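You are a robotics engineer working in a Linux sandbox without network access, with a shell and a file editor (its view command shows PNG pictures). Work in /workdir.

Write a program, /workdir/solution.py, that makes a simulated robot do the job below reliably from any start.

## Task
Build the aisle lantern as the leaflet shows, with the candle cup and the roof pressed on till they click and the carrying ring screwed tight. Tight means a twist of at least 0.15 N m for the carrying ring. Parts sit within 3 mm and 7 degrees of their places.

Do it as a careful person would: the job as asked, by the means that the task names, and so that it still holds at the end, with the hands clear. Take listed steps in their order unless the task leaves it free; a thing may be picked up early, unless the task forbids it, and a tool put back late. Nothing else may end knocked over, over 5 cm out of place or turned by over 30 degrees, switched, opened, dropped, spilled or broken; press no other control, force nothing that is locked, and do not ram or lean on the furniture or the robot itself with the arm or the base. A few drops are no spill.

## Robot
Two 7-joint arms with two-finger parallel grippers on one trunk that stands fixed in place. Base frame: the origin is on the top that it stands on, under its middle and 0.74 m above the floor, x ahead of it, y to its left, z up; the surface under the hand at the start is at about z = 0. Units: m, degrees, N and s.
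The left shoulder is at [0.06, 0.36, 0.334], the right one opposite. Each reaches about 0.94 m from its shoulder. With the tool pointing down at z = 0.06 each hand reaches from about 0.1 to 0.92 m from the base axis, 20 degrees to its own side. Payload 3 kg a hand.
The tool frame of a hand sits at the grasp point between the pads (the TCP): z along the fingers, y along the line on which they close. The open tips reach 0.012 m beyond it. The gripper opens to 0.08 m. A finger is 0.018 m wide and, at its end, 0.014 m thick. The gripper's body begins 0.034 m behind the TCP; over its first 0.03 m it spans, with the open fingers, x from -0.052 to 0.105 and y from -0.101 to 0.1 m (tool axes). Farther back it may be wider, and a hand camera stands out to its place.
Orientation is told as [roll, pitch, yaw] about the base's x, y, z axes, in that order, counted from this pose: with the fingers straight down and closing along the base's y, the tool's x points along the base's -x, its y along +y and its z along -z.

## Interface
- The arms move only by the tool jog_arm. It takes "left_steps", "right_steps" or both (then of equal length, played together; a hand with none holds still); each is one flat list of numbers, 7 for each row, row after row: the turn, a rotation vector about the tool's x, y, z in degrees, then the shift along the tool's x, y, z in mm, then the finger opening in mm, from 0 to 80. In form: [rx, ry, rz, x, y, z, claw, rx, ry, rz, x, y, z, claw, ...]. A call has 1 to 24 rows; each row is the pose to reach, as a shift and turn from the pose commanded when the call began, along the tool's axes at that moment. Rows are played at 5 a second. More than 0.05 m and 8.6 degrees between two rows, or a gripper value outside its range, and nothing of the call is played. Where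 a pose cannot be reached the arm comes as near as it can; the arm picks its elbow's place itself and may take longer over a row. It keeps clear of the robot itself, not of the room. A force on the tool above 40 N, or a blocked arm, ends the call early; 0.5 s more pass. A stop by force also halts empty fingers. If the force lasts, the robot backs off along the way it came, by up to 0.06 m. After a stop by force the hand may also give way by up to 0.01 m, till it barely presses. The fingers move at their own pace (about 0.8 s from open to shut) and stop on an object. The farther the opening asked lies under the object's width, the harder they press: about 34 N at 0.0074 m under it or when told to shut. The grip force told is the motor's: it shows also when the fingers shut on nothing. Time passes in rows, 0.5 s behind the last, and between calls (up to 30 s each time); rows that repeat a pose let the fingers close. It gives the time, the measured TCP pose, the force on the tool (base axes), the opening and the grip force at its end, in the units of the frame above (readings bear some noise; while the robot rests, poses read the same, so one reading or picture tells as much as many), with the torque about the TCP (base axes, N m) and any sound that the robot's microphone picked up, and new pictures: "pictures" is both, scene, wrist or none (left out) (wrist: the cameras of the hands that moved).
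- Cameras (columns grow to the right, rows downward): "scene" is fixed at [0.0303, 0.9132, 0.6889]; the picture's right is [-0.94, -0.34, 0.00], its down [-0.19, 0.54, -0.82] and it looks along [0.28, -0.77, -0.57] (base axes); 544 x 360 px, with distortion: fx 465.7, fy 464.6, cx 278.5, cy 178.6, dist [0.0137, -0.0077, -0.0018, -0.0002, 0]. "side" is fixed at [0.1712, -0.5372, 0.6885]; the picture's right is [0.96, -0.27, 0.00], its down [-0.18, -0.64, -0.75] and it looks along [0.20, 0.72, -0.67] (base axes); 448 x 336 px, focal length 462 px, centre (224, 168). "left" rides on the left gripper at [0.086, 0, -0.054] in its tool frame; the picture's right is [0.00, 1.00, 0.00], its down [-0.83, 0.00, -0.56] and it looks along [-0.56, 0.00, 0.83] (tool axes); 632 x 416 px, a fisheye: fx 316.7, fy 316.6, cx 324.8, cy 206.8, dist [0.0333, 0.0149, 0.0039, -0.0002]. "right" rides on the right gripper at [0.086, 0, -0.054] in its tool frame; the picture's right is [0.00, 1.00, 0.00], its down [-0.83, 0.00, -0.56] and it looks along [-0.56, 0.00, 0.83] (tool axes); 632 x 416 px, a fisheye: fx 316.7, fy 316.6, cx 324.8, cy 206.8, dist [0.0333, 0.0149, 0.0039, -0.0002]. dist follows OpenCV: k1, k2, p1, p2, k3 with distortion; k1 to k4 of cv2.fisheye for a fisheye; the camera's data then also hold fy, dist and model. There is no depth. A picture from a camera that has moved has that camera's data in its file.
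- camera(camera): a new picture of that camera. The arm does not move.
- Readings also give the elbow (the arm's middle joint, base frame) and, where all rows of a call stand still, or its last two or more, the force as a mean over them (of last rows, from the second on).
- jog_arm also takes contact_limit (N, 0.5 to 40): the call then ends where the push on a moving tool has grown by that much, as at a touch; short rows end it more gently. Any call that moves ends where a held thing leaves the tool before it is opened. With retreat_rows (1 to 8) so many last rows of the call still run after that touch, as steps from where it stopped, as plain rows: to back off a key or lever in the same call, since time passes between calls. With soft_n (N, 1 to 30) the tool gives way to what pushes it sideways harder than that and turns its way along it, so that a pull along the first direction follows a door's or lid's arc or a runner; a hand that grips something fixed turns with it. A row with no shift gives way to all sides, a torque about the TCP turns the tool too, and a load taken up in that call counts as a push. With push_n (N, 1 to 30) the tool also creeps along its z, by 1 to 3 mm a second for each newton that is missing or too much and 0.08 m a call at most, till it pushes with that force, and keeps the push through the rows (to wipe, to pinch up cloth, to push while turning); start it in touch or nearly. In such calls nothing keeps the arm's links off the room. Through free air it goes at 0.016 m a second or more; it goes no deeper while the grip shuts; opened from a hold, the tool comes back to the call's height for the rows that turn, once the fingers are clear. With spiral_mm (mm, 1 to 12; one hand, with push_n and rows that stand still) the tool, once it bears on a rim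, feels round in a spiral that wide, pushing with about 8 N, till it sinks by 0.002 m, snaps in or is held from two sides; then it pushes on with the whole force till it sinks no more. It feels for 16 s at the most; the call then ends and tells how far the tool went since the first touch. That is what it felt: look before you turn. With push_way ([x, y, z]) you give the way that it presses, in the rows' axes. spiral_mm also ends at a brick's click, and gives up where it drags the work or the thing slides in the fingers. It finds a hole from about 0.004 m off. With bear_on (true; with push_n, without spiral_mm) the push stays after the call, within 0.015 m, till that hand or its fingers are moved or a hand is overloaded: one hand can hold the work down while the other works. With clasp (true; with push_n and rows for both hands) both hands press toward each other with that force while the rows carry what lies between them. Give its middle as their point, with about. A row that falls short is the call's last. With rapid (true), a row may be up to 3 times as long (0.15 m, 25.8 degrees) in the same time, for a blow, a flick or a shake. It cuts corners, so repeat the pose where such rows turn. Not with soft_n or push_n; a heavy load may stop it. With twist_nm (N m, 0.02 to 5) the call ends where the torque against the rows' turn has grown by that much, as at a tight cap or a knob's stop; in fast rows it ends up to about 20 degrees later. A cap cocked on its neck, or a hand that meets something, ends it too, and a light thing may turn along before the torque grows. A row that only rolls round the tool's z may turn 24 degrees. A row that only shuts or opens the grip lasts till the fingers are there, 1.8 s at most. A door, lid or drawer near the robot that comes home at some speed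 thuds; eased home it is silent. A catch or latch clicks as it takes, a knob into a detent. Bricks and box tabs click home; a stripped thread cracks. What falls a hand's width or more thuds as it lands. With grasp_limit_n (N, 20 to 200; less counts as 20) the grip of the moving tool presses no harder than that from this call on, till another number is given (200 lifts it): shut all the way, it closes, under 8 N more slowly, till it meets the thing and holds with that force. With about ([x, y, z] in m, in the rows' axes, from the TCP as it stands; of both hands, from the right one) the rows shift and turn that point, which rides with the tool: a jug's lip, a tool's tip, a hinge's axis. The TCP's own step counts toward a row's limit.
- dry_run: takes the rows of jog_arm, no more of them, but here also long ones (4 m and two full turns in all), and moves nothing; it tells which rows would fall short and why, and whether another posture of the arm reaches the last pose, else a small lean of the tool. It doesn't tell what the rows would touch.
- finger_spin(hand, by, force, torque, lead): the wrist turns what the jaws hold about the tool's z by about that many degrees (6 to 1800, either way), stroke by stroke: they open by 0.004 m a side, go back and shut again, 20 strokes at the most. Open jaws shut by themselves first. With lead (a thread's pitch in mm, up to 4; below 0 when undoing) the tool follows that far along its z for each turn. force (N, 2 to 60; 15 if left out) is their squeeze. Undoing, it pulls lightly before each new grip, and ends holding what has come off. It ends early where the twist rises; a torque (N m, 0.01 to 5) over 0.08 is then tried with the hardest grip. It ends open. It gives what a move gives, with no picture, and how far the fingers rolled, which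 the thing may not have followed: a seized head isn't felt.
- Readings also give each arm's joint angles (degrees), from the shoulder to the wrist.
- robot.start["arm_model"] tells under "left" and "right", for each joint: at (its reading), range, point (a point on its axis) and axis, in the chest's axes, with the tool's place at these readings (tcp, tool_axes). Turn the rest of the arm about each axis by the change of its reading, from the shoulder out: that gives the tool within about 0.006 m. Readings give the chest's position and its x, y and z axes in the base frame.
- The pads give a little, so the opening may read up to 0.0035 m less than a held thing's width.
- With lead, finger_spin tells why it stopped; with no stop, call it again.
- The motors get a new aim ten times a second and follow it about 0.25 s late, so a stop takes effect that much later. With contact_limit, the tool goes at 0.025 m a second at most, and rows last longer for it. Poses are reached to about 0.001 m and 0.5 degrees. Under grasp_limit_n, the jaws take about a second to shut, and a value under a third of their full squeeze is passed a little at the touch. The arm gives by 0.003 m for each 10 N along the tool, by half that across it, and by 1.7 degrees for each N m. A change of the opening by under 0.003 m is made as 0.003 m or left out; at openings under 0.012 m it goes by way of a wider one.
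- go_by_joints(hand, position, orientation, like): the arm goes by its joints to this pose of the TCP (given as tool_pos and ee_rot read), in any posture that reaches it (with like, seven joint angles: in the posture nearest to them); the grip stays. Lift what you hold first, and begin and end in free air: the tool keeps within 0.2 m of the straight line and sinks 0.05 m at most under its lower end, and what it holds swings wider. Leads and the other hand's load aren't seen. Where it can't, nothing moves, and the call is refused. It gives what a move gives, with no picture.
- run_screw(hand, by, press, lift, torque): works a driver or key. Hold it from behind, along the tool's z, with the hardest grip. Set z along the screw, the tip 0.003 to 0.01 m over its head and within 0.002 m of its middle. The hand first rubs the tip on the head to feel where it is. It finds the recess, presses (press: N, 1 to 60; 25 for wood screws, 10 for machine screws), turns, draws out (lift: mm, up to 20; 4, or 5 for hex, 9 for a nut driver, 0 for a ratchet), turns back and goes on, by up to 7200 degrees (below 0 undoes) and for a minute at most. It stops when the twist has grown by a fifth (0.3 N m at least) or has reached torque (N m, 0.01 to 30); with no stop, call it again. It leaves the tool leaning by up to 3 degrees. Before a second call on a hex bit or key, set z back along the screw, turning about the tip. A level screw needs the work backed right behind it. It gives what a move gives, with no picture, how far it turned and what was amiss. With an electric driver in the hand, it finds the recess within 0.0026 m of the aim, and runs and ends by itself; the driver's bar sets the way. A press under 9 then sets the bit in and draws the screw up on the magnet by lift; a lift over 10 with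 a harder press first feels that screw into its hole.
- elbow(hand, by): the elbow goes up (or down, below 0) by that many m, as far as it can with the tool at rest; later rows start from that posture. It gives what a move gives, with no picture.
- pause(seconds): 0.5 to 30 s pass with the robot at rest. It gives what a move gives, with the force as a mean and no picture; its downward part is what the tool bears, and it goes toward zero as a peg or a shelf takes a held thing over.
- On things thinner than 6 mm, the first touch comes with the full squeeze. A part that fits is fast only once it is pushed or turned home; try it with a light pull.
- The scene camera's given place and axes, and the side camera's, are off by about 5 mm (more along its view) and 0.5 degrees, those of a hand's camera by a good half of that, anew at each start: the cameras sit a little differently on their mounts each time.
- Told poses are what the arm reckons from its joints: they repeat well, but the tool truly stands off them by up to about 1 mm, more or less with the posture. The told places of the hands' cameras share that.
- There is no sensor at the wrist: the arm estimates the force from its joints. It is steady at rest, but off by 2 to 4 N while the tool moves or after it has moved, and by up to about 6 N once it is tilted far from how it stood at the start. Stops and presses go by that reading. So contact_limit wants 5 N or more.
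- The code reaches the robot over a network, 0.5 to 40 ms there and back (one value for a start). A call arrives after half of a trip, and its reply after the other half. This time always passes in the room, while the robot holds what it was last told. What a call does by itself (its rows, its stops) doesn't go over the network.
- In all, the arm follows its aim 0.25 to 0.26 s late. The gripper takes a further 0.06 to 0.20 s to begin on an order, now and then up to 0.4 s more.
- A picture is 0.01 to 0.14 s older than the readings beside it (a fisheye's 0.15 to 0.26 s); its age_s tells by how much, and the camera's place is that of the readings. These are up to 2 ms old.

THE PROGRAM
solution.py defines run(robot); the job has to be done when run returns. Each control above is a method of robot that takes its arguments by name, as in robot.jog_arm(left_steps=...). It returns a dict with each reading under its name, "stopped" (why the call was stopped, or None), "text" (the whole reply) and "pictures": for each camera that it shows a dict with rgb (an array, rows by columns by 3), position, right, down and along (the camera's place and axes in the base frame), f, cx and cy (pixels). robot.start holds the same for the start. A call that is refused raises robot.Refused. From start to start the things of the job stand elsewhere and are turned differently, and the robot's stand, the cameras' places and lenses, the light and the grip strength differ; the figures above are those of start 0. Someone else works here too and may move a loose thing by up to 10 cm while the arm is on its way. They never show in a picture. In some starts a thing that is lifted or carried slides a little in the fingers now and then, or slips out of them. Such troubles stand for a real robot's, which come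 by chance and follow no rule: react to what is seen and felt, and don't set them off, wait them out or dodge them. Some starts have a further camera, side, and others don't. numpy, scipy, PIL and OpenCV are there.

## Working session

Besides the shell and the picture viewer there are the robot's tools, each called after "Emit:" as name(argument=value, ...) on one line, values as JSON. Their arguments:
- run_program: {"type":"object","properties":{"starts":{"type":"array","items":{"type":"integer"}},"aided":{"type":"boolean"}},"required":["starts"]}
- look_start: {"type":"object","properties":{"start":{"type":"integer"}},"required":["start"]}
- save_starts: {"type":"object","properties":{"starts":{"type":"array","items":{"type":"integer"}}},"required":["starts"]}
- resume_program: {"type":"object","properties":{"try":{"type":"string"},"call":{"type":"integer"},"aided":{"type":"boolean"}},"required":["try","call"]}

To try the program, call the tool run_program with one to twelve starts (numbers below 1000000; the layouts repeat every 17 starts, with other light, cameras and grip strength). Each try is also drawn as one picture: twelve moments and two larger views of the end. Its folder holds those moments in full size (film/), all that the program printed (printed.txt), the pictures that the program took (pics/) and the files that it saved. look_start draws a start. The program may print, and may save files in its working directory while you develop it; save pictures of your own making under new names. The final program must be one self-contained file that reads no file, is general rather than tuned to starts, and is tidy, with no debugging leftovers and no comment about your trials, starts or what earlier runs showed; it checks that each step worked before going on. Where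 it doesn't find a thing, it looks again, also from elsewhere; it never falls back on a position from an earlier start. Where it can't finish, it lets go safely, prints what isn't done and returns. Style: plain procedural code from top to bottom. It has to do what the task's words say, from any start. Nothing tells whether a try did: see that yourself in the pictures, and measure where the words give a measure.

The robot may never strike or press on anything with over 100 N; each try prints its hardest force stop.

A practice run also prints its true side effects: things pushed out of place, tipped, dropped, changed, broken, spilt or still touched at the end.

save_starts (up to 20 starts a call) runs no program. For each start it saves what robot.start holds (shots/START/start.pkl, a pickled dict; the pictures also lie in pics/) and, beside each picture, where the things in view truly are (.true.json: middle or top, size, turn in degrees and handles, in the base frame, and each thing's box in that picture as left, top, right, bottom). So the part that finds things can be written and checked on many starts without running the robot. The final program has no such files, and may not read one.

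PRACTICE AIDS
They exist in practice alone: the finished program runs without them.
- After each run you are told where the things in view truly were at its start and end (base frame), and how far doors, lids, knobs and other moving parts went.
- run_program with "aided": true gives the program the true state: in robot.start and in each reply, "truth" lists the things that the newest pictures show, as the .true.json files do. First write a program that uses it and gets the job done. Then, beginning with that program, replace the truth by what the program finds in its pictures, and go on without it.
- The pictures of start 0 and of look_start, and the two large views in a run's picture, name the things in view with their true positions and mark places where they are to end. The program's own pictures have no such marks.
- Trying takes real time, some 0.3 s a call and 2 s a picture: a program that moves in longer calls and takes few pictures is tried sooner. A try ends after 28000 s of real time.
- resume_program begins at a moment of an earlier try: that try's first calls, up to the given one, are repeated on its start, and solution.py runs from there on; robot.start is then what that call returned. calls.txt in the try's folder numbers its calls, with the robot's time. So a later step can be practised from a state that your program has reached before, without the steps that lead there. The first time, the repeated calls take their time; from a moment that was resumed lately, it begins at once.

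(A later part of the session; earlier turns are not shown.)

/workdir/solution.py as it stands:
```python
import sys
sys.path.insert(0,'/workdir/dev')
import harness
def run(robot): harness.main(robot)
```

```bash
cd /workdir/dev; wc -l src/*.py; cat src/p1_basics.py src/p2_shapes.py
```

```text
wc: 'src/*.py': No such file or directory
cat: src/p1_basics.py: No such file or directory
cat: src/p2_shapes.py: No such file or directory
```

```bash
cd /workdir/dev; cat src/p3_vision.py
```

```text
cat: src/p3_vision.py: No such file or directory
```

```bash
cd /workdir/dev; cat src/p4_arms.py src/p5_world.py
```

```text
cat: src/p4_arms.py: No such file or directory
cat: src/p5_world.py: No such file or directory
```

```bash
cd /workdir/dev; cat src/p6_plan.py src/p7_hands.py
```

```text
cat: src/p6_plan.py: No such file or directory
cat: src/p7_hands.py: No such file or directory
```

```bash
cd /workdir/dev; cat src/p8_job.py; cat harness.py
```

```text
import pickle,time,sys,traceback,functools,numpy as np
import sol, truth
LOG=[]; TAG=['']; TRUE={}; JOB=[None]; CALLS=[]
class Spy:
    def __init__(s,r,verbose=False):
        s._r=r; s.start=r.start; s.Refused=r.Refused; s.last=r.start; s.v=verbose; s.truth=[]; s.n=0
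    def __getattr__(s,n):
        f=getattr(s._r,n)
        def call(**k):
            r=f(**k); s.n+=1
            if 'left_tool_pos' in r: s.last=r
            CALLS.append((TAG[0],n,k,{a:b for a,b in r.items() if a!='pictures'}))
            for c,p in (r.get('pictures') or {}).items():
                LOG.append((TAG[0],c,{**s.last,**r,'pictures':{c:p}}))
                s.truth=r.get('truth') or []
                TRUE.clear(); TRUE.update(truth.true_things(s.truth))
            if n=='go_by_joints' and 'like' in k:
                d=np.array(r[k['hand']+'_joint angles'])-k['like']
                if np.abs(d).max()>10: print('  [posture off]',k['hand'],np.round(k['like']),np.round(d))
            if n in('jog_arm','go_by_joints','pause'):
                ex=[l[:150] for l in r['text'].split('\n') if l.startswith('heard') or 'out of reach' in l]
                if r.get('stopped') and 'as much as was asked' not in r['stopped']: ex.append(r['stopped'][:90])
                if ex and s.v: print(f'  [{s.n} t{r["time_s"]:.0f} {TAG[0]}]',ex)
            return r
        return call
def err(name,pose):
    c=[v for k,v in TRUE.items() if sol.kind_of(k)==sol.kind_of(name)]
    if not c: return ''
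    t=min(c,key=lambda v:sol.distance(v,pose)); per=sol.PERIODS.get(sol.kind_of(name),0)
    if name=='ring': per=0
    d=(pose[:3,3]-t[:3,3])*1000; a=(sol.heading(pose[:3,0])-sol.heading(t[:3,0])+per/2)%per-per/2 if per else 0
    return f'err({d[0]:.1f},{d[1]:.1f},{d[2]:.1f};{a:.0f})'
def wrap(name,after=None,tag=None):
    f=getattr(sol,name)
    @functools.wraps(f)
    def g(*a,**k):
        old=TAG[0]
        if tag: TAG[0]=tag(*a,**k)
        try: r=f(*a,**k)
        finally: TAG[0]=old
        if after: after(r,*a,**k)
        return r
    setattr(sol,name,g)
STATE={}
def snap():
    j=JOB[0]
    if j is not None: STATE[len(LOG)-1]=pickle.loads(pickle.dumps({k:v for k,v in vars(j).items() if k not in('robot','now','arms')}))
def instrument():
    def begun(r,*a): JOB[0]=r
    wrap('begin',begun)
    wrap('take_view',lambda r,*a:snap())
    def looked(r,job,hand,name,*a):
        an=sol.anchor_of(job,name); t=f'  #{len(LOG)-1} look {hand[0]} {an} moved {r*1000:.1f} {err(an,job.things[an])}'
        if hand in job.held:
            l=job.held[hand]; t+=f' | {l.name} {err(l.name,sol.tool_of(job,hand)@l.in_tool)}'
        print(t)
    wrap('look_for',looked)
    def took(r,job,name,plan): print(f'take {name} {plan.hand} cost {plan.cost:.1f} lean {180-sol.lean(plan.tool):.0f} ->',r,job.now[plan.hand+'_grip_width'],'t',job.now['time_s'])
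    wrap('take',took,lambda job,name,plan:'take '+name)
    wrap('insert',None,lambda job,hand,*a:'ins '+job.held[hand].name)
    wrap('install',None,lambda job,name:name)
    wrap('put_down',lambda r,*a:print('put down'),lambda job,hand,*a:'put '+job.held[hand].name)
    wrap('hand_over',lambda r,*a:print('handed over'),lambda *a:'hand over'); wrap('screw_down',None,lambda *a:'screw')
    wrap('slide_frame',lambda r,*a:print('slid frame'))
    wrap('find_again',lambda r,job,name:print('found again',name),lambda job,name:'find '+name)
def save(): pickle.dump(LOG,open('log.pkl','wb')); pickle.dump((STATE,CALLS),open('state.pkl','wb'))
def main(robot,fn=None):
    out=sys.stdout; sys.stdout=open('trace.txt','w',buffering=1)
    instrument(); t0=time.time(); spy=Spy(robot,True)
    try: (fn or sol.run)(spy)
    except Exception: traceback.print_exc(file=sys.stdout)
    print('END calls',spy.n,'pics',len(LOG),'sim',spy.last['time_s'],'real',round(time.time()-t0),'cpu',round(time.process_time()))
    save(); sys.stdout=outcat: src/p8_job.py: No such file or directory
```

```bash
cd /workdir; ls . dev src 2>&1 | head -80; cat dev/build.py dev/ed.py
```

```text
.:
dev
pics
runs
shots
solution.py
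src
start0
view

dev:
__pycache__
build.py
bundle.pkl
bundle.py
dbg.py
ed.py
feas.py
fing.py
geo.py
harness.py
layouts.pkl
lib.py
probe_eval.py
ringtest.py
scores.py
search_test.py
sheet.py
sol.py
stub.py
survey_test.py
truth.py
vis.py

src:
p1_basics.py
p2_shapes.py
p3_vision.py
p4_arms.py
p5_world.py
p6_plan.py
p7_hands.py
p8_job.py
import glob,sys
src=''.join(open(f).read() for f in sorted(glob.glob('/workdir/src/p[0-9]*.py')))
open('/workdir/dev/sol.py','w').write(src)
if len(sys.argv)>1 and sys.argv[1]=='final': open('/workdir/solution.py','w').write(src)
print(len(src.splitlines()),'lines')
def edit(p,*pairs):
    p='/workdir/src/'+p; s=open(p).read()
    for a,b in pairs:
        assert s.count(a)==1,(p,s.count(a),a[:70])
        s=s.replace(a,b)
    open(p,'w').write(s)
def cut(p,start,end,new):
    p='/workdir/src/'+p; s=open(p).read(); i=s.index(start); j=s.index(end,i) if end else len(s)
    open(p,'w').write(s[:i]+new+s[j:])
```

```bash
cd /workdir; cat src/p1_basics.py src/p2_shapes.py
```

```text
"""Builds the aisle lantern: cup, candle, four panes, roof, hood and carrying ring.

Lengths are in metres and angles in degrees unless a name says otherwise. A pose is a 4x4 matrix.
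"""
import itertools
from types import SimpleNamespace

import cv2
import numpy as np
from scipy import ndimage
from scipy.optimize import least_squares
from scipy.spatial import ConvexHull, cKDTree
from scipy.spatial.distance import cdist
from scipy.spatial.transform import Rotation

HANDS = ("left", "right")
OTHER = {"left": "right", "right": "left"}


class Trouble(Exception):
    """A step did not work out."""


# ---------------------------------------------------------------- poses


def shift(x=0.0, y=0.0, z=0.0):
    pose = np.eye(4)
    pose[:3, 3] = x, y, z
    return pose


def turn(axes, angles):
    pose = np.eye(4)
    pose[:3, :3] = Rotation.from_euler(axes, angles, degrees=True).as_matrix()
    return pose


def inverse(pose):
    return np.linalg.inv(pose)


def carried(pose, points):
    return points @ pose[:3, :3].T + pose[:3, 3]


def nudged(pose, step):
    """The pose shifted and turned (radians) along its own axes."""
    change = shift(*step[:3])
    change[:3, :3] = Rotation.from_rotvec(step[3:]).as_matrix()
    return pose @ change


def difference(pose, other):
    """The step with which nudged() takes one pose to the other."""
    change = inverse(pose) @ other
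    return np.r_[change[:3, 3], Rotation.from_matrix(change[:3, :3]).as_rotvec()]


def distance(pose, other):
    return np.linalg.norm(pose[:3, 3] - other[:3, 3])


def heading(vector):
    return np.degrees(np.arctan2(vector[1], vector[0]))


def lean(pose):
    """The angle between a pose's z and the vertical."""
    return np.degrees(np.arccos(np.clip(pose[2, 2], -1, 1)))


def unit(vectors):
    return vectors / (np.linalg.norm(vectors, axis=-1, keepdims=True) + 1e-15)


DOWN = turn("y", 180)


# ---------------------------------------------------------------- shapes of the things
# A shape is a set of surfaces, each a grid of corners: rows follow a profile from the bottom up,
# columns go round it. Every thing has its origin in the middle of its foot.


def lathe(profile, sides=36):
    """The surface that a profile of (radius, height) in mm sweeps round z."""
    angles = np.arange(sides) * 2 * np.pi / sides
    return np.array([[(radius * np.cos(a), radius * np.sin(a), z) for a in angles] for radius, z in profile]) / 1000


def stack(levels, x=0, y=0):
    """The surface through rectangles of (half length, half width, height) round (x, y), all in mm."""
    return np.array([[(x + u * length, y + v * width, z) for u, v in ((1, 1), (-1, 1), (-1, -1), (1, -1))]
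                     for length, width, z in levels]) / 1000


def squares(levels, x=0, y=0):
    return stack([(half, half, z) for half, z in levels], x, y)


def torus(radius, tube, height):
    angles = np.radians(np.arange(-180, 181, 30))
    profile = np.column_stack([radius + tube * np.cos(angles), tube * np.sin(angles)])
    return carried(shift(z=height / 1000) @ turn("x", 90), lathe(profile, 32))


def post(inner, outer, floor, levels):
    """A corner post with a groove in each of two sides; levels are (outer wall of the grooves, height)."""
    rows = [[(x, y, z) for x, y in ((outer, outer), (inner, outer), (inner, wall), (floor, wall), (floor, floor),
                                    (wall, floor), (wall, inner), (outer, inner))] for wall, z in levels]
    return np.array(rows + [[(outer - 1, outer - 1, levels[-1][1])] * 8]) / 1000


def copies(angles, *grids):
    return [carried(turn("z", angle), grid) for angle in angles for grid in grids]


def edge_samples(starts, ends, normals, other_normals, spacing):
    """Rows of place, direction and the normals of both faces, spread along edges."""
    lengths = np.linalg.norm(ends - starts, axis=1)
    real = (lengths > 1e-5) & (np.sum(normals * other_normals, axis=1) < 0.9999)
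    counts = np.where(real, np.maximum(1, np.round(lengths / spacing)), 0).astype(int)
    index = np.repeat(np.arange(len(counts)), counts)
    part = (np.arange(len(index)) - (np.cumsum(counts) - counts)[index] + 0.5) / counts[index]
    along = (ends - starts)[index]
    return np.hstack([starts[index] + part[:, None] * along, unit(along), normals[index], other_normals[index]])


def face_samples(quads, normals, spacing):
    """Rows of place and normal, spread over faces."""
    rows = []
    for (a, b, c, d), normal in zip(quads, normals):
        counts = [int(np.linalg.norm(side) / spacing) + 1 for side in ((b - a + c - d) / 2, d - a)]
        u, v = (w.reshape(-1, 1) for w in np.meshgrid(*[(np.arange(n) + 0.5) / n for n in counts]))
        places = (1 - v) * (a + u * (b - a)) + v * (d + u * (c - d))
        rows.append(np.hstack([places, np.tile(normal, (len(places), 1))]))
    return np.vstack(rows)


def shape(colour, *grids, spacing=0.002):
    """Samples of the edges and faces of some surfaces, and a thinned shell of points for collision checks."""
    edges, all_quads, all_normals = [], [], []
    for grid in grids:
        beside = np.roll(grid, -1, axis=1)
        quads = np.stack([grid[:-1], beside[:-1], beside[1:], grid[1:]], axis=2)
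        normals = unit(np.cross(quads[:, :, 2] - quads[:, :, 0], quads[:, :, 3] - quads[:, :, 1]))
        for group in ((grid[1:-1], beside[1:-1], normals[:-1], normals[1:]),
                      (grid[:-1], grid[1:], np.roll(normals, 1, axis=1), normals)):
            edges.append(edge_samples(*(a.reshape(-1, 3) for a in group), spacing))
        all_quads.append(quads.reshape(-1, 4, 3))
        all_normals.append(normals.reshape(-1, 3))
    edges, quads, normals = np.vstack(edges), np.vstack(all_quads), np.vstack(all_normals)
    faces = face_samples(quads, normals, 4 * spacing)
    points = np.vstack([edges[:, :3], faces[:, :3]])
    return SimpleNamespace(colour=colour, grids=grids, quads=quads, normals=normals, edges=edges,
                           outline=hull_edges(quads.reshape(-1, 3), spacing), faces=thinned(faces, 3 * spacing),
                           shell=thinned(points, 3 * spacing), low=points.min(axis=0), high=points.max(axis=0))


def hull_edges(corners, spacing):
    """Edge samples of the convex hull in random order, the sharp edges taken most often."""
    hull = ConvexHull(corners)
    normals = hull.equations[:, :3]
    edges = np.vstack([edge_samples(corners[hull.simplices[:, k - 1]], corners[hull.simplices[:, k - 2]], normals,
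                                    normals[hull.neighbors[:, k]], spacing) for k in range(3)])
    bends = np.arccos(np.sum(edges[:, 6:9] * edges[:, 9:], axis=1))
    return np.random.default_rng(0).choice(edges, 600, p=bends / bends.sum())


def thinned(rows, spacing):
    """One of the rows from each cube of that size, in random order."""
    index = np.unique(np.floor(rows[:, :3] / spacing), axis=0, return_index=True)[1]
    return rows[np.random.default_rng(0).permutation(index)]


def hand_shape(width):
    """The fingers and the gripper's body, a little larger than they are, in the tool frame."""
    finger = np.vstack([stack([(length, (outer - inner) / 2, z)], y=width * 500 + (outer + inner) / 2)
                        for length, inner, outer, z in ((13, 12, 36, -40), (12, 14, 30, -22), (10, 7, 17, -7.5),
                                                        (10, -0.5, 17, -7), (10, -0.5, 15.5, 11), (0, 7, 7, 11))])
    return shape("grey", *copies((0, 180), finger), stack([(25, 104, -70), (25, 104, -32), (0, 0, -32)]), spacing=0.01)


def finger_marks(width):
    """The edges of the finger pads that the hand's camera sees sharply, as a shape without faces."""
    lines = np.array([[(9, 1.5, 9.4), (9, 7.5, 9.4)], [(9, 9.3, -5), (9, 9.3, 7.5)], [(9, 14.3, -5), (9, 14.3, 7.5)],
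                      [(-8, 7.8, -6.2), (7, 7.8, -6.2)], [(-7.3, 1.5, -6.2), (-7.3, 7, -6.2)]]) / 1000
    lines = np.vstack([(lines + [0, width / 2, 0]) * [1, side, 1] for side in (1, -1)])
    normals = [np.tile(normal, (len(lines), 1)) for normal in ((1.0, 0, 0), (0, 0, -1.0))]
    return SimpleNamespace(edges=edge_samples(lines[:, 0], lines[:, 1], *normals, 0.0005), quads=np.zeros((0, 4, 3)))


QUARTERS = (0, 90, 180, 270)
SHAPES = {
    "leaflet": shape("white", stack([(210, 96.5, 0), (210, 1, 265), (0, 0, 265)]), spacing=0.004),
    "frame": shape("white", squares([(0, 0), (67.2, 0), (67.2, 8.4), (61.8, 8.4), (61.8, 18), (0, 18)]),
                   lathe([(5.4, 18), (5.4, 25), (0, 25)], 16),
                   *copies(QUARTERS, post(45, 59.1, 49.05, [(54, 18), (54, 137.7), (56, 142)]),
                           squares([(2.55, 18), (2.55, 137.7), (1.9, 142), (0, 142)], 47.4, 47.4))),
    "roof": shape("white", squares([(0, 0), (63.25, 0), (63.25, 11.2), (17.8, 49.7), (17.8, 68), (0, 68)]),
                  lathe([(3.9, 68), (3.9, 91.2), (0, 91.2)], 16)),
    "block": shape("yellow", stack([(0, 0, 0), (96, 40, 0), (96, 40, 31.7), (0, 0, 31.7)])),
    "hood": shape("yellow", lathe([(4.5, 0), (27.15, 0), (27.15, 9), (15.8, 12.1), (4.5, 12.1), (4.5, 0)])),
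    "cup": shape("yellow", lathe([(0, 0), (19.05, 0), (19.05, 3), (6.65, 15.8), (6.65, 20), (22.25, 29), (22.25, 47.5),
                                  (18.3, 47.5), (18.3, 33), (0, 33)])),
    "ring": shape("yellow", lathe([(0, 10), (4.8, 10), (4.8, 0), (13.8, 0), (13.8, 11.3), (4.5, 21), (0, 21)]),
                  torus(14.9, 2.55, 36.1)),
    "candle": shape("pink", lathe([(0, 0), (18, 0), (18, 49.2), (0, 49.2)])),
    "pane": shape("yellow", carried(shift(z=0.0615) @ turn("x", 90), stack(
        [(41.5, 54.5, -1.5), (48.5, 61.5, -1.5), (48.5, 61.5, 1.5), (41.5, 54.5, 1.5), (41.5, 54.5, -1.5)]))),
}
# The candle's side has the colour of the table, so only its top tells where it is.
SHAPES["candle"].faces = SHAPES["candle"].faces[SHAPES["candle"].faces[:, 5] > 0.5]
# After how many degrees round the vertical a thing on the table looks the same again; the others are round.
PERIODS = {"leaflet": 180, "frame": 90, "roof": 90, "block": 180, "pane": 180, "ring": 360}
# Where the panes stand in their block, and where in the frame.
SLOTS = [shift(x, 0, 0.008) @ turn("z", 90) for x in (-0.072, -0.024, 0.024, 0.072)]
GROOVES = [turn("z", angle) @ shift(0, 0.0518, 0.018) for angle in QUARTERS]


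def kind_of(name):
    return name.split()[0]


def shape_of(name):
    return SHAPES[kind_of(name)]


def joined(members):
    """One shape from pairs of name and pose, in the colour of the first."""
    return shape(shape_of(members[0][0]).colour,
                 *(carried(pose, grid) for name, pose in members for grid in shape_of(name).grids))


def ring_lying(roll):
    """The pose in which the ring rests on its nut and its loop, rolled that far round its own axis."""
    nut, loop = (grid.reshape(-1, 3) for grid in SHAPES["ring"].grids)
    poses = [turn("zx", (roll, tilt)) for tilt in np.arange(75, 115, 0.5)]
    pose = min(poses, key=lambda pose: abs(carried(pose, nut)[:, 2].min() - carried(pose, loop)[:, 2].min()))
    return shift(z=-carried(pose, nut)[:, 2].min()) @ pose


RING_RESTS = [ring_lying(roll) for roll in (0, 30, -30, 60, -60, 90)]
```

```bash
cd /workdir; cat src/p3_vision.py
```

```text
# ---------------------------------------------------------------- pictures


def read_view(picture):
    """A picture with its camera's pose and lens."""
    camera = shift(*picture["position"])
    axes = np.column_stack([picture["right"], picture["down"], picture["along"]])
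    camera[:3, :3] = Rotation.from_matrix(axes).as_matrix()
    rgb = cv2.GaussianBlur(picture["rgb"][:, :, :3].astype(np.float32) / 255, (0, 0), 0.7)
    return SimpleNamespace(
        camera=camera, lab=cv2.cvtColor(rgb, cv2.COLOR_RGB2Lab), centre=np.array([picture["cx"], picture["cy"]]),
        focal=np.array([picture["f"], picture.get("fy", picture["f"])]), fisheye=picture.get("model") == "fisheye",
        dist=np.array(picture.get("dist", np.zeros(5)), float))


def fisheye_radius(view, angle):
    k, square = view.dist, angle * angle
    return angle * (1 + square * (k[0] + square * (k[1] + square * (k[2] + square * k[3]))))


def pixels_of(view, points):
    """Where points of the base frame appear in a picture."""
    x, y, z = np.moveaxis((points - view.camera[:3, 3]) @ view.camera[:3, :3], -1, 0)
    off = np.hypot(x, y) + 1e-12
    if view.fisheye:
        radius = fisheye_radius(view, np.minimum(np.arctan2(off, z), 1.6))
    else:
        slope = np.minimum(off / np.maximum(z, 1e-6), 1.5)
        radius = slope * (1 + slope ** 2 * (view.dist[0] + slope ** 2 * view.dist[1]))
    return np.stack([x, y], axis=-1) * (radius / off)[..., None] * view.focal + view.centre


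def inside(view, pixels, margin=2):
    height, width = view.lab.shape[:2]
    return np.all((pixels >= margin) & (pixels <= [width - 1 - margin, height - 1 - margin]), axis=-1)


def sampled(image, pixels):
    """The image's values at pixels of any array shape."""
    flat = pixels.reshape(-1, 2).astype(np.float32)
    padded = np.pad(flat, ((0, 1024 - len(flat) % 1024), (0, 0))).reshape(-1, 1024, 2)
    values = cv2.remap(image, padded, None, cv2.INTER_LINEAR, borderMode=cv2.BORDER_REPLICATE)
    return values.reshape(-1, *image.shape[2:])[:len(flat)].reshape(*pixels.shape[:-1], *image.shape[2:])


def table_colour(lab):
    hue = np.degrees(np.arctan2(lab[..., 2], lab[..., 1]))
    return (np.hypot(lab[..., 1], lab[..., 2]) > 0.22 * (lab[..., 0] + 16)) & (hue > -15) & (hue < 36)


def find_table(views):
    """The edges (normal, -offset) of the table top, and the plane (normal, offset) of the wall over its far edge."""
    ground = np.dstack(np.meshgrid(np.arange(-0.3, 1.2, 0.005), np.arange(-1, 1.2, 0.005), [0.0]))
    seen = np.zeros(ground.shape[:2], bool)
    for view in views:
        pixels = pixels_of(view, ground)
        steep = np.linalg.norm(ground - view.camera[:3, 3], axis=2) < 3 * view.camera[2, 3]
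        seen |= ndimage.binary_opening(table_colour(sampled(view.lab, pixels)) & inside(view, pixels) & steep,
                                       iterations=3)
    labels = ndimage.label(seen)[0]
    table = ground[labels == np.argmax(np.bincount(labels[seen]))]
    normals = np.array([turn("z", angle)[:3, 0] for angle in np.arange(-65, 30, 0.5)])
    offsets = np.percentile(table @ normals.T, 99.8, axis=0)
    best = np.argmax(np.sum(table @ normals.T > offsets - 0.02, axis=0))
    return ConvexHull(table[:, :2]).equations, np.r_[normals[best], offsets[best] + 0.003]


# ---------------------------------------------------------------- finding things by colour


def ramp(values, low, high):
    return np.clip((values - low) / (high - low), 0, 1)


def table_behind(view, table, blockers):
    """A mask of the pixels of a fisheye picture that have the table behind them and no blocker in front."""
    height, width = view.lab.shape[:2]
    flat = (np.dstack(np.meshgrid(np.arange(1.5, width, 4), np.arange(1.5, height, 4))) - view.centre) / view.focal
    angles = np.linspace(0, 1.6, 100)
    angle = np.interp(np.linalg.norm(flat, axis=2), fisheye_radius(view, angles), angles)[..., None]
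    rays = np.dstack([unit(flat) * np.sin(angle), np.cos(angle)]).reshape(-1, 3) @ view.camera[:3, :3].T
    ground = view.camera[:3, 3] + rays * view.camera[2, 3] / np.maximum(-rays[:, 2:], 1e-3)
    mask = np.all(ground[:, :2] @ table[:, :2].T + table[:, 2] < 0, axis=1) & unhidden(view, ground, blockers)
    mask = cv2.resize(np.float32(mask.reshape(flat.shape[:2])), (width, height))
    return np.pad(mask[1:-1, 1:-1], 1)


def colour_maps(view, counts):
    """For each colour a picture of two channels: how much a pixel has that colour, and how much it counts."""
    light, red, yellow = np.moveaxis(view.lab, 2, 0)
    chroma, hue = np.hypot(red, yellow) / (light + 16), np.degrees(np.arctan2(yellow, red))
    bare = table_colour(view.lab)
    paler = (light + 16) / (np.median(light[bare]) + 16 if bare.any() else 60)
    yellowish, glare = ramp(hue, 36, 50), ramp(light, 85, 93) * ramp(chroma, 0.3, 0.16)
    maps = {"white": (ramp(chroma - 0.1 * yellowish, 0.2, 0.12) * ramp(light, 25, 40), counts),
            "yellow": (yellowish * ramp(hue, 125, 110) * ramp(chroma, 0.16, 0.3), counts * (1 - 0.9 * glare)),
            "pink": (ramp(paler, 1, 1.4) * ramp(red - 0.8 * np.abs(yellow), -2, 2), counts)}
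    return {colour: np.float32(np.dstack([values * weights, weights])) for colour, (values, weights) in maps.items()}


def colour_shares(views, form, poses, count, gap):
    """For each pose, how much of the thing's colour lies on its faces, and how much that far beyond its outline."""
    faces, edges = form.faces[:count], form.outline[:count]
    halo = edges[:, :3] + gap * unit(edges[:, 6:9] + edges[:, 9:])
    sums = np.tile([0.02, 0.06], (2, len(poses), 1))
    for view in views:
        rays = view.camera[:3, 3] - poses[:, :3, 3]
        near = (unit(rays)[:, 2] > 0.5) & inside(view, pixels_of(view, poses[:, :3, 3]), -100)
        if not near.any():
            continue
        eyes = np.einsum("na,nab->nb", rays[near], poses[near, :3, :3])
        front, first, second = (eyes @ rows[:, k:k + 3].T > np.sum(rows[:, :3] * rows[:, k:k + 3], axis=1)
                                for rows, k in ((faces, 3), (edges, 6), (edges, 9)))
        for total, points, shown in zip(sums, (faces[:, :3], halo), (front, first != second)):
            placed = points @ poses[near, :3, :3].transpose(0, 2, 1) + poses[near, None, :3, 3]
            values = np.einsum("nk,nkc->nc", shown, sampled(view.maps[form.colour], pixels_of(view, placed)))
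            total[near] += values / (shown.sum(axis=1)[:, None] + 0.1) * unit(rays[near])[:, 2:] ** 4
    return sums[:, :, 0] / sums[:, :, 1]


def likeness(views, form, poses, count=300, gap=0.005):
    return np.subtract(*colour_shares(views, form, poses, count, gap))


def search(views, form, rests, middle, reach, taken):
    """The three likeliest poses of a thing that lies as in one of the rests, but moved to within reach of the
    middle. It is not sought near the taken points."""
    size = np.min(form.high[:2] - form.low[:2])
    spacing = max(size / 8, 0.007)
    centre = (form.low + form.high) / 2
    places = grid_of(middle, reach, spacing)
    places = places[cKDTree(taken[:, :2]).query(places)[0] > size / 3]
    turns = np.array([shift(*-carried(rest, centre)[:2]) @ rest for rest in rests])
    poses = np.repeat(turns[None], len(places), axis=0)
    poses[:, :, :2, 3] += places[:, None]
    poses = poses[np.argsort(-colour_shares(views, form, poses[:, 0], 16, spacing)[0])[:800]].reshape(-1, 4, 4)
    for samples in (32, 200):
        poses = poses[np.argsort(-likeness(views, form, poses, samples, spacing))[:400]]
    found = []
    while len(poses) and len(found) < 3:
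        best = poses[0]
        poses = poses[np.linalg.norm(poses[:, :2, 3] - best[:2, 3], axis=1) > 0.6 * size]
        for step in (spacing / 2, spacing / 4, 0.002, 0.001):
            pivot = shift(*carried(best, centre))
            nearby = np.array([pivot @ shift(x, y) @ turn("z", angle) @ inverse(pivot) @ best
                               for x, y in itertools.product((-step, 0, step), repeat=2)
                               for angle in ([0, -700 * step, 700 * step] if len(rests) > 1 else [0])])
            best = nearby[np.argmax(likeness(views, form, nearby, gap=max(1.5 * step, 0.005)))]
        found.append(best)
    return found


def grid_of(middle, reach, step):
    offsets = [np.arange(-half, half + step / 2, step) for half in np.broadcast_to(reach, 2)]
    return np.dstack(np.meshgrid(*offsets)).reshape(-1, 2) + middle


# ---------------------------------------------------------------- fitting shapes to edges

CHANNEL_WEIGHTS = np.array([1, 1.5, 1.5], np.float32)


def unhidden(view, points, blockers):
    """Which points the camera sees past the blockers, each a (shape, pose)."""
    free = np.ones(len(points), bool)
    for form, pose in blockers:
        if len(form.quads) == 0:
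            continue
        back = inverse(pose)
        eye = carried(back, view.camera[:3, 3])
        rays = carried(back, points) - eye
        middle = (form.low + form.high) / 2 - eye
        close = np.linalg.norm(np.cross(unit(rays), middle), axis=1) < np.linalg.norm(form.high - form.low) / 2
        depths = np.sum((form.quads[:, 0] - eye) * form.normals, axis=1)
        front = depths < 0
        if not (close.any() and front.any()):
            continue
        quads = form.quads[front] - eye
        hit = rays[close] @ form.normals[front].T < depths[front] - 1e-4
        for corner in range(4):
            hit &= rays[close] @ np.cross(quads[:, corner], quads[:, corner - 1]).T >= -1e-14
        free[close] &= ~hit.any(axis=1)
    return free


def seen_edges(view, form, pose, blockers=(), most=600):
    """Indices of the edge samples that show in the view."""
    rays = form.edges[:, :3] - carried(inverse(pose), view.camera[:3, 3])
    first, second = (np.sum(rays * form.edges[:, k:k + 3], axis=1) < 0 for k in (6, 9))
    sharp = np.sum(form.edges[:, 6:9] * form.edges[:, 9:], axis=1) < 0.83
    across = np.abs(np.sum(unit(rays) * form.edges[:, 3:6], axis=1)) < 0.97
    index = np.flatnonzero(((first != second) | (first & sharp)) & across)
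    index = index[np.unique(np.linspace(0, len(index) - 1, min(most, len(index))).astype(int))]
    points = carried(pose, form.edges[index, :3])
    return index[inside(view, pixels_of(view, points), 4) & unhidden(view, points, [(form, pose), *blockers])]


def edge_pixels(view, edges, pose):
    """The pixels of edge samples, and the directions across the edges there."""
    pixels = pixels_of(view, carried(pose, edges[:, :3]))
    along = unit(pixels_of(view, carried(pose, edges[:, :3] + 1e-4 * edges[:, 3:6])) - pixels)
    return pixels, along[:, ::-1] * [1, -1]


def edge_offsets(view, pixels, across, reach):
    """How far across from each pixel the likeliest edge lies, and how clear it is (0 to 1)."""
    steps = np.arange(-np.ceil(reach) - 1, np.ceil(reach) + 1.1, 0.5)
    along = across[:, ::-1] * [1, -1]
    places = pixels[:, None] + steps[:, None] * across[:, None]
    profile = sum(sampled(view.lab, places + side * along[:, None]) for side in (-1, 0, 1)) / 3 * CHANNEL_WEIGHTS
    slope = np.linalg.norm(profile[:, 2:] - profile[:, :-2], axis=2)
    before, here, after = slope[:, :-2], slope[:, 1:-1], slope[:, 2:]
    clear = here ** 2 / (here ** 2 + 9)
    merit = ((here >= before) & (here > after)) * np.sqrt(here) * clear * np.exp(-(steps[2:-2] / reach) ** 2 * 2)
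    best = np.arange(len(pixels)), np.argmax(merit, axis=1)
    fraction = (before - after)[best] / np.minimum((before - 2 * here + after)[best], -1e-6) / 2
    return steps[2:-2][best[1]] + np.clip(fraction, -0.5, 0.5) / 2, clear[best] * (merit[best] > 0)


def pixel_pull(view, points, across):
    """How many pixels across its edge each point moves per metre along each base axis."""
    here = pixels_of(view, points)
    return np.column_stack([np.sum((pixels_of(view, points + 1e-5 * axis) - here) * across, axis=1)
                            for axis in np.eye(3)]) / 1e-5


def fit(view, form, pose, about, spread, blockers=(), reaches=(6, 4, 3, 2, 2, 2)):
    """Moves a shape until its edges lie on those in the picture. Spread tells how far it may shift along and
    turn (radians) round the axes of the pose `about`. Returns the pose and the share of edges that match."""
    rest = inverse(about) @ pose
    step = np.zeros(6)
    match = 0.0
    for reach in reaches:
        frame = nudged(about, step)
        edges = form.edges[seen_edges(view, form, frame @ rest, blockers)]
        if len(edges) < 12:
            return pose, 0.0
        pixels, across = edge_pixels(view, edges, frame @ rest)
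        offsets, clear = edge_offsets(view, pixels, across, reach)
        pull = pixel_pull(view, carried(frame @ rest, edges[:, :3]), across) @ frame[:3, :3]
        effect = np.hstack([pull, np.cross(carried(rest, edges[:, :3]), pull)])
        change = np.zeros(6)
        for _ in range(4):
            weights = clear / (1 + ((offsets - effect @ change) / (0.3 * reach)) ** 2) ** 2
            change = np.linalg.solve(effect.T * weights @ effect + np.diag(1 / np.square(spread)),
                                     effect.T * weights @ offsets - step / np.square(spread))
        step += change
        match = np.mean(clear * np.exp(-((offsets - effect @ change) / 1.2) ** 2)) * min(1, len(edges) / 40)
    return nudged(about, step) @ rest, match


def fit_on_table(view, form, pose, blockers, may_turn=True):
    """Fits a thing that rests on something level: it may only shift, and turn round the vertical."""
    about = shift(*carried(pose, (form.low + form.high) / 2))
    reach = np.clip(0.004 * view.focal[0] / distance(about, view.camera), 3, 9)
    spread = (0.01, 0.01, 1e-6, 1e-6, 1e-6, 0.2 if may_turn else 1e-6)
    return fit(view, form, pose, about, spread, blockers, (reach, reach, 4, 3, 2, 2))


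def mount_by_fingers(view, width):
    """Where the camera truly sits on the hand, from where the finger pads show in its picture."""
    marks = finger_marks(width)
    slopes = np.sqrt(np.hypot(*np.gradient(view.lab[:, :, 0])))
    offsets = np.array([(x, y, z) for x, y in grid_of(np.zeros(2), 0.008, 0.0008) for z in np.arange(-0.02, 0.021, 0.0016)])
    points = carried(view.tool, marks.edges[::3, :3]) + (offsets @ view.camera[:3, :3].T)[:, None]
    scores = sampled(ndimage.gaussian_filter(slopes, 1), pixels_of(view, points)).mean(axis=1)
    fits = [fit(view, marks, shift(*view.camera[:3, :3] @ offset) @ view.tool, view.camera, [0.01] * 3 + [0.005] * 3)
            for offset in offsets[np.argsort(-scores)[:5]]]
    tool, match = max(fits, key=lambda result: result[1])
    return inverse(tool) @ view.camera, match


def tilt_of_camera(views, things):
    """The small turn about the fingers that makes one hand's views agree on where the things stand."""
    sightings = []
    for view, name in itertools.product(views, ("frame", "roof", "hood", "cup", "candle")):
        if name in things and unit(view.camera[:3, 3] - things[name][:3, 3])[2] > 0.7:
            form = shape_of(name)
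            pose, match = fit_on_table(view, form, things[name], view.blockers)
            if match > 0.45:
                sightings.append((name, view, carried(pose, (form.low + form.high) / 2)))

    def scatter(angles):
        places = {}
        for name, view, point in sightings:
            change = nudged(view.tool, np.r_[0, 0, 0, angles]) @ inverse(view.tool)
            eye, aim = carried(change, np.array([view.camera[:3, 3], point]))
            places.setdefault(name, []).append(eye + (aim - eye) * (point[2] - eye[2]) / (aim[2] - eye[2]))
        return np.concatenate([angles / [16, 16, 2]] + [np.ravel(group - np.mean(group, axis=0)) for group in places.values()])

    return nudged(np.eye(4), np.r_[0, 0, 0, least_squares(scatter, np.zeros(3), loss="cauchy", f_scale=0.001, gtol=1e-14).x])
```

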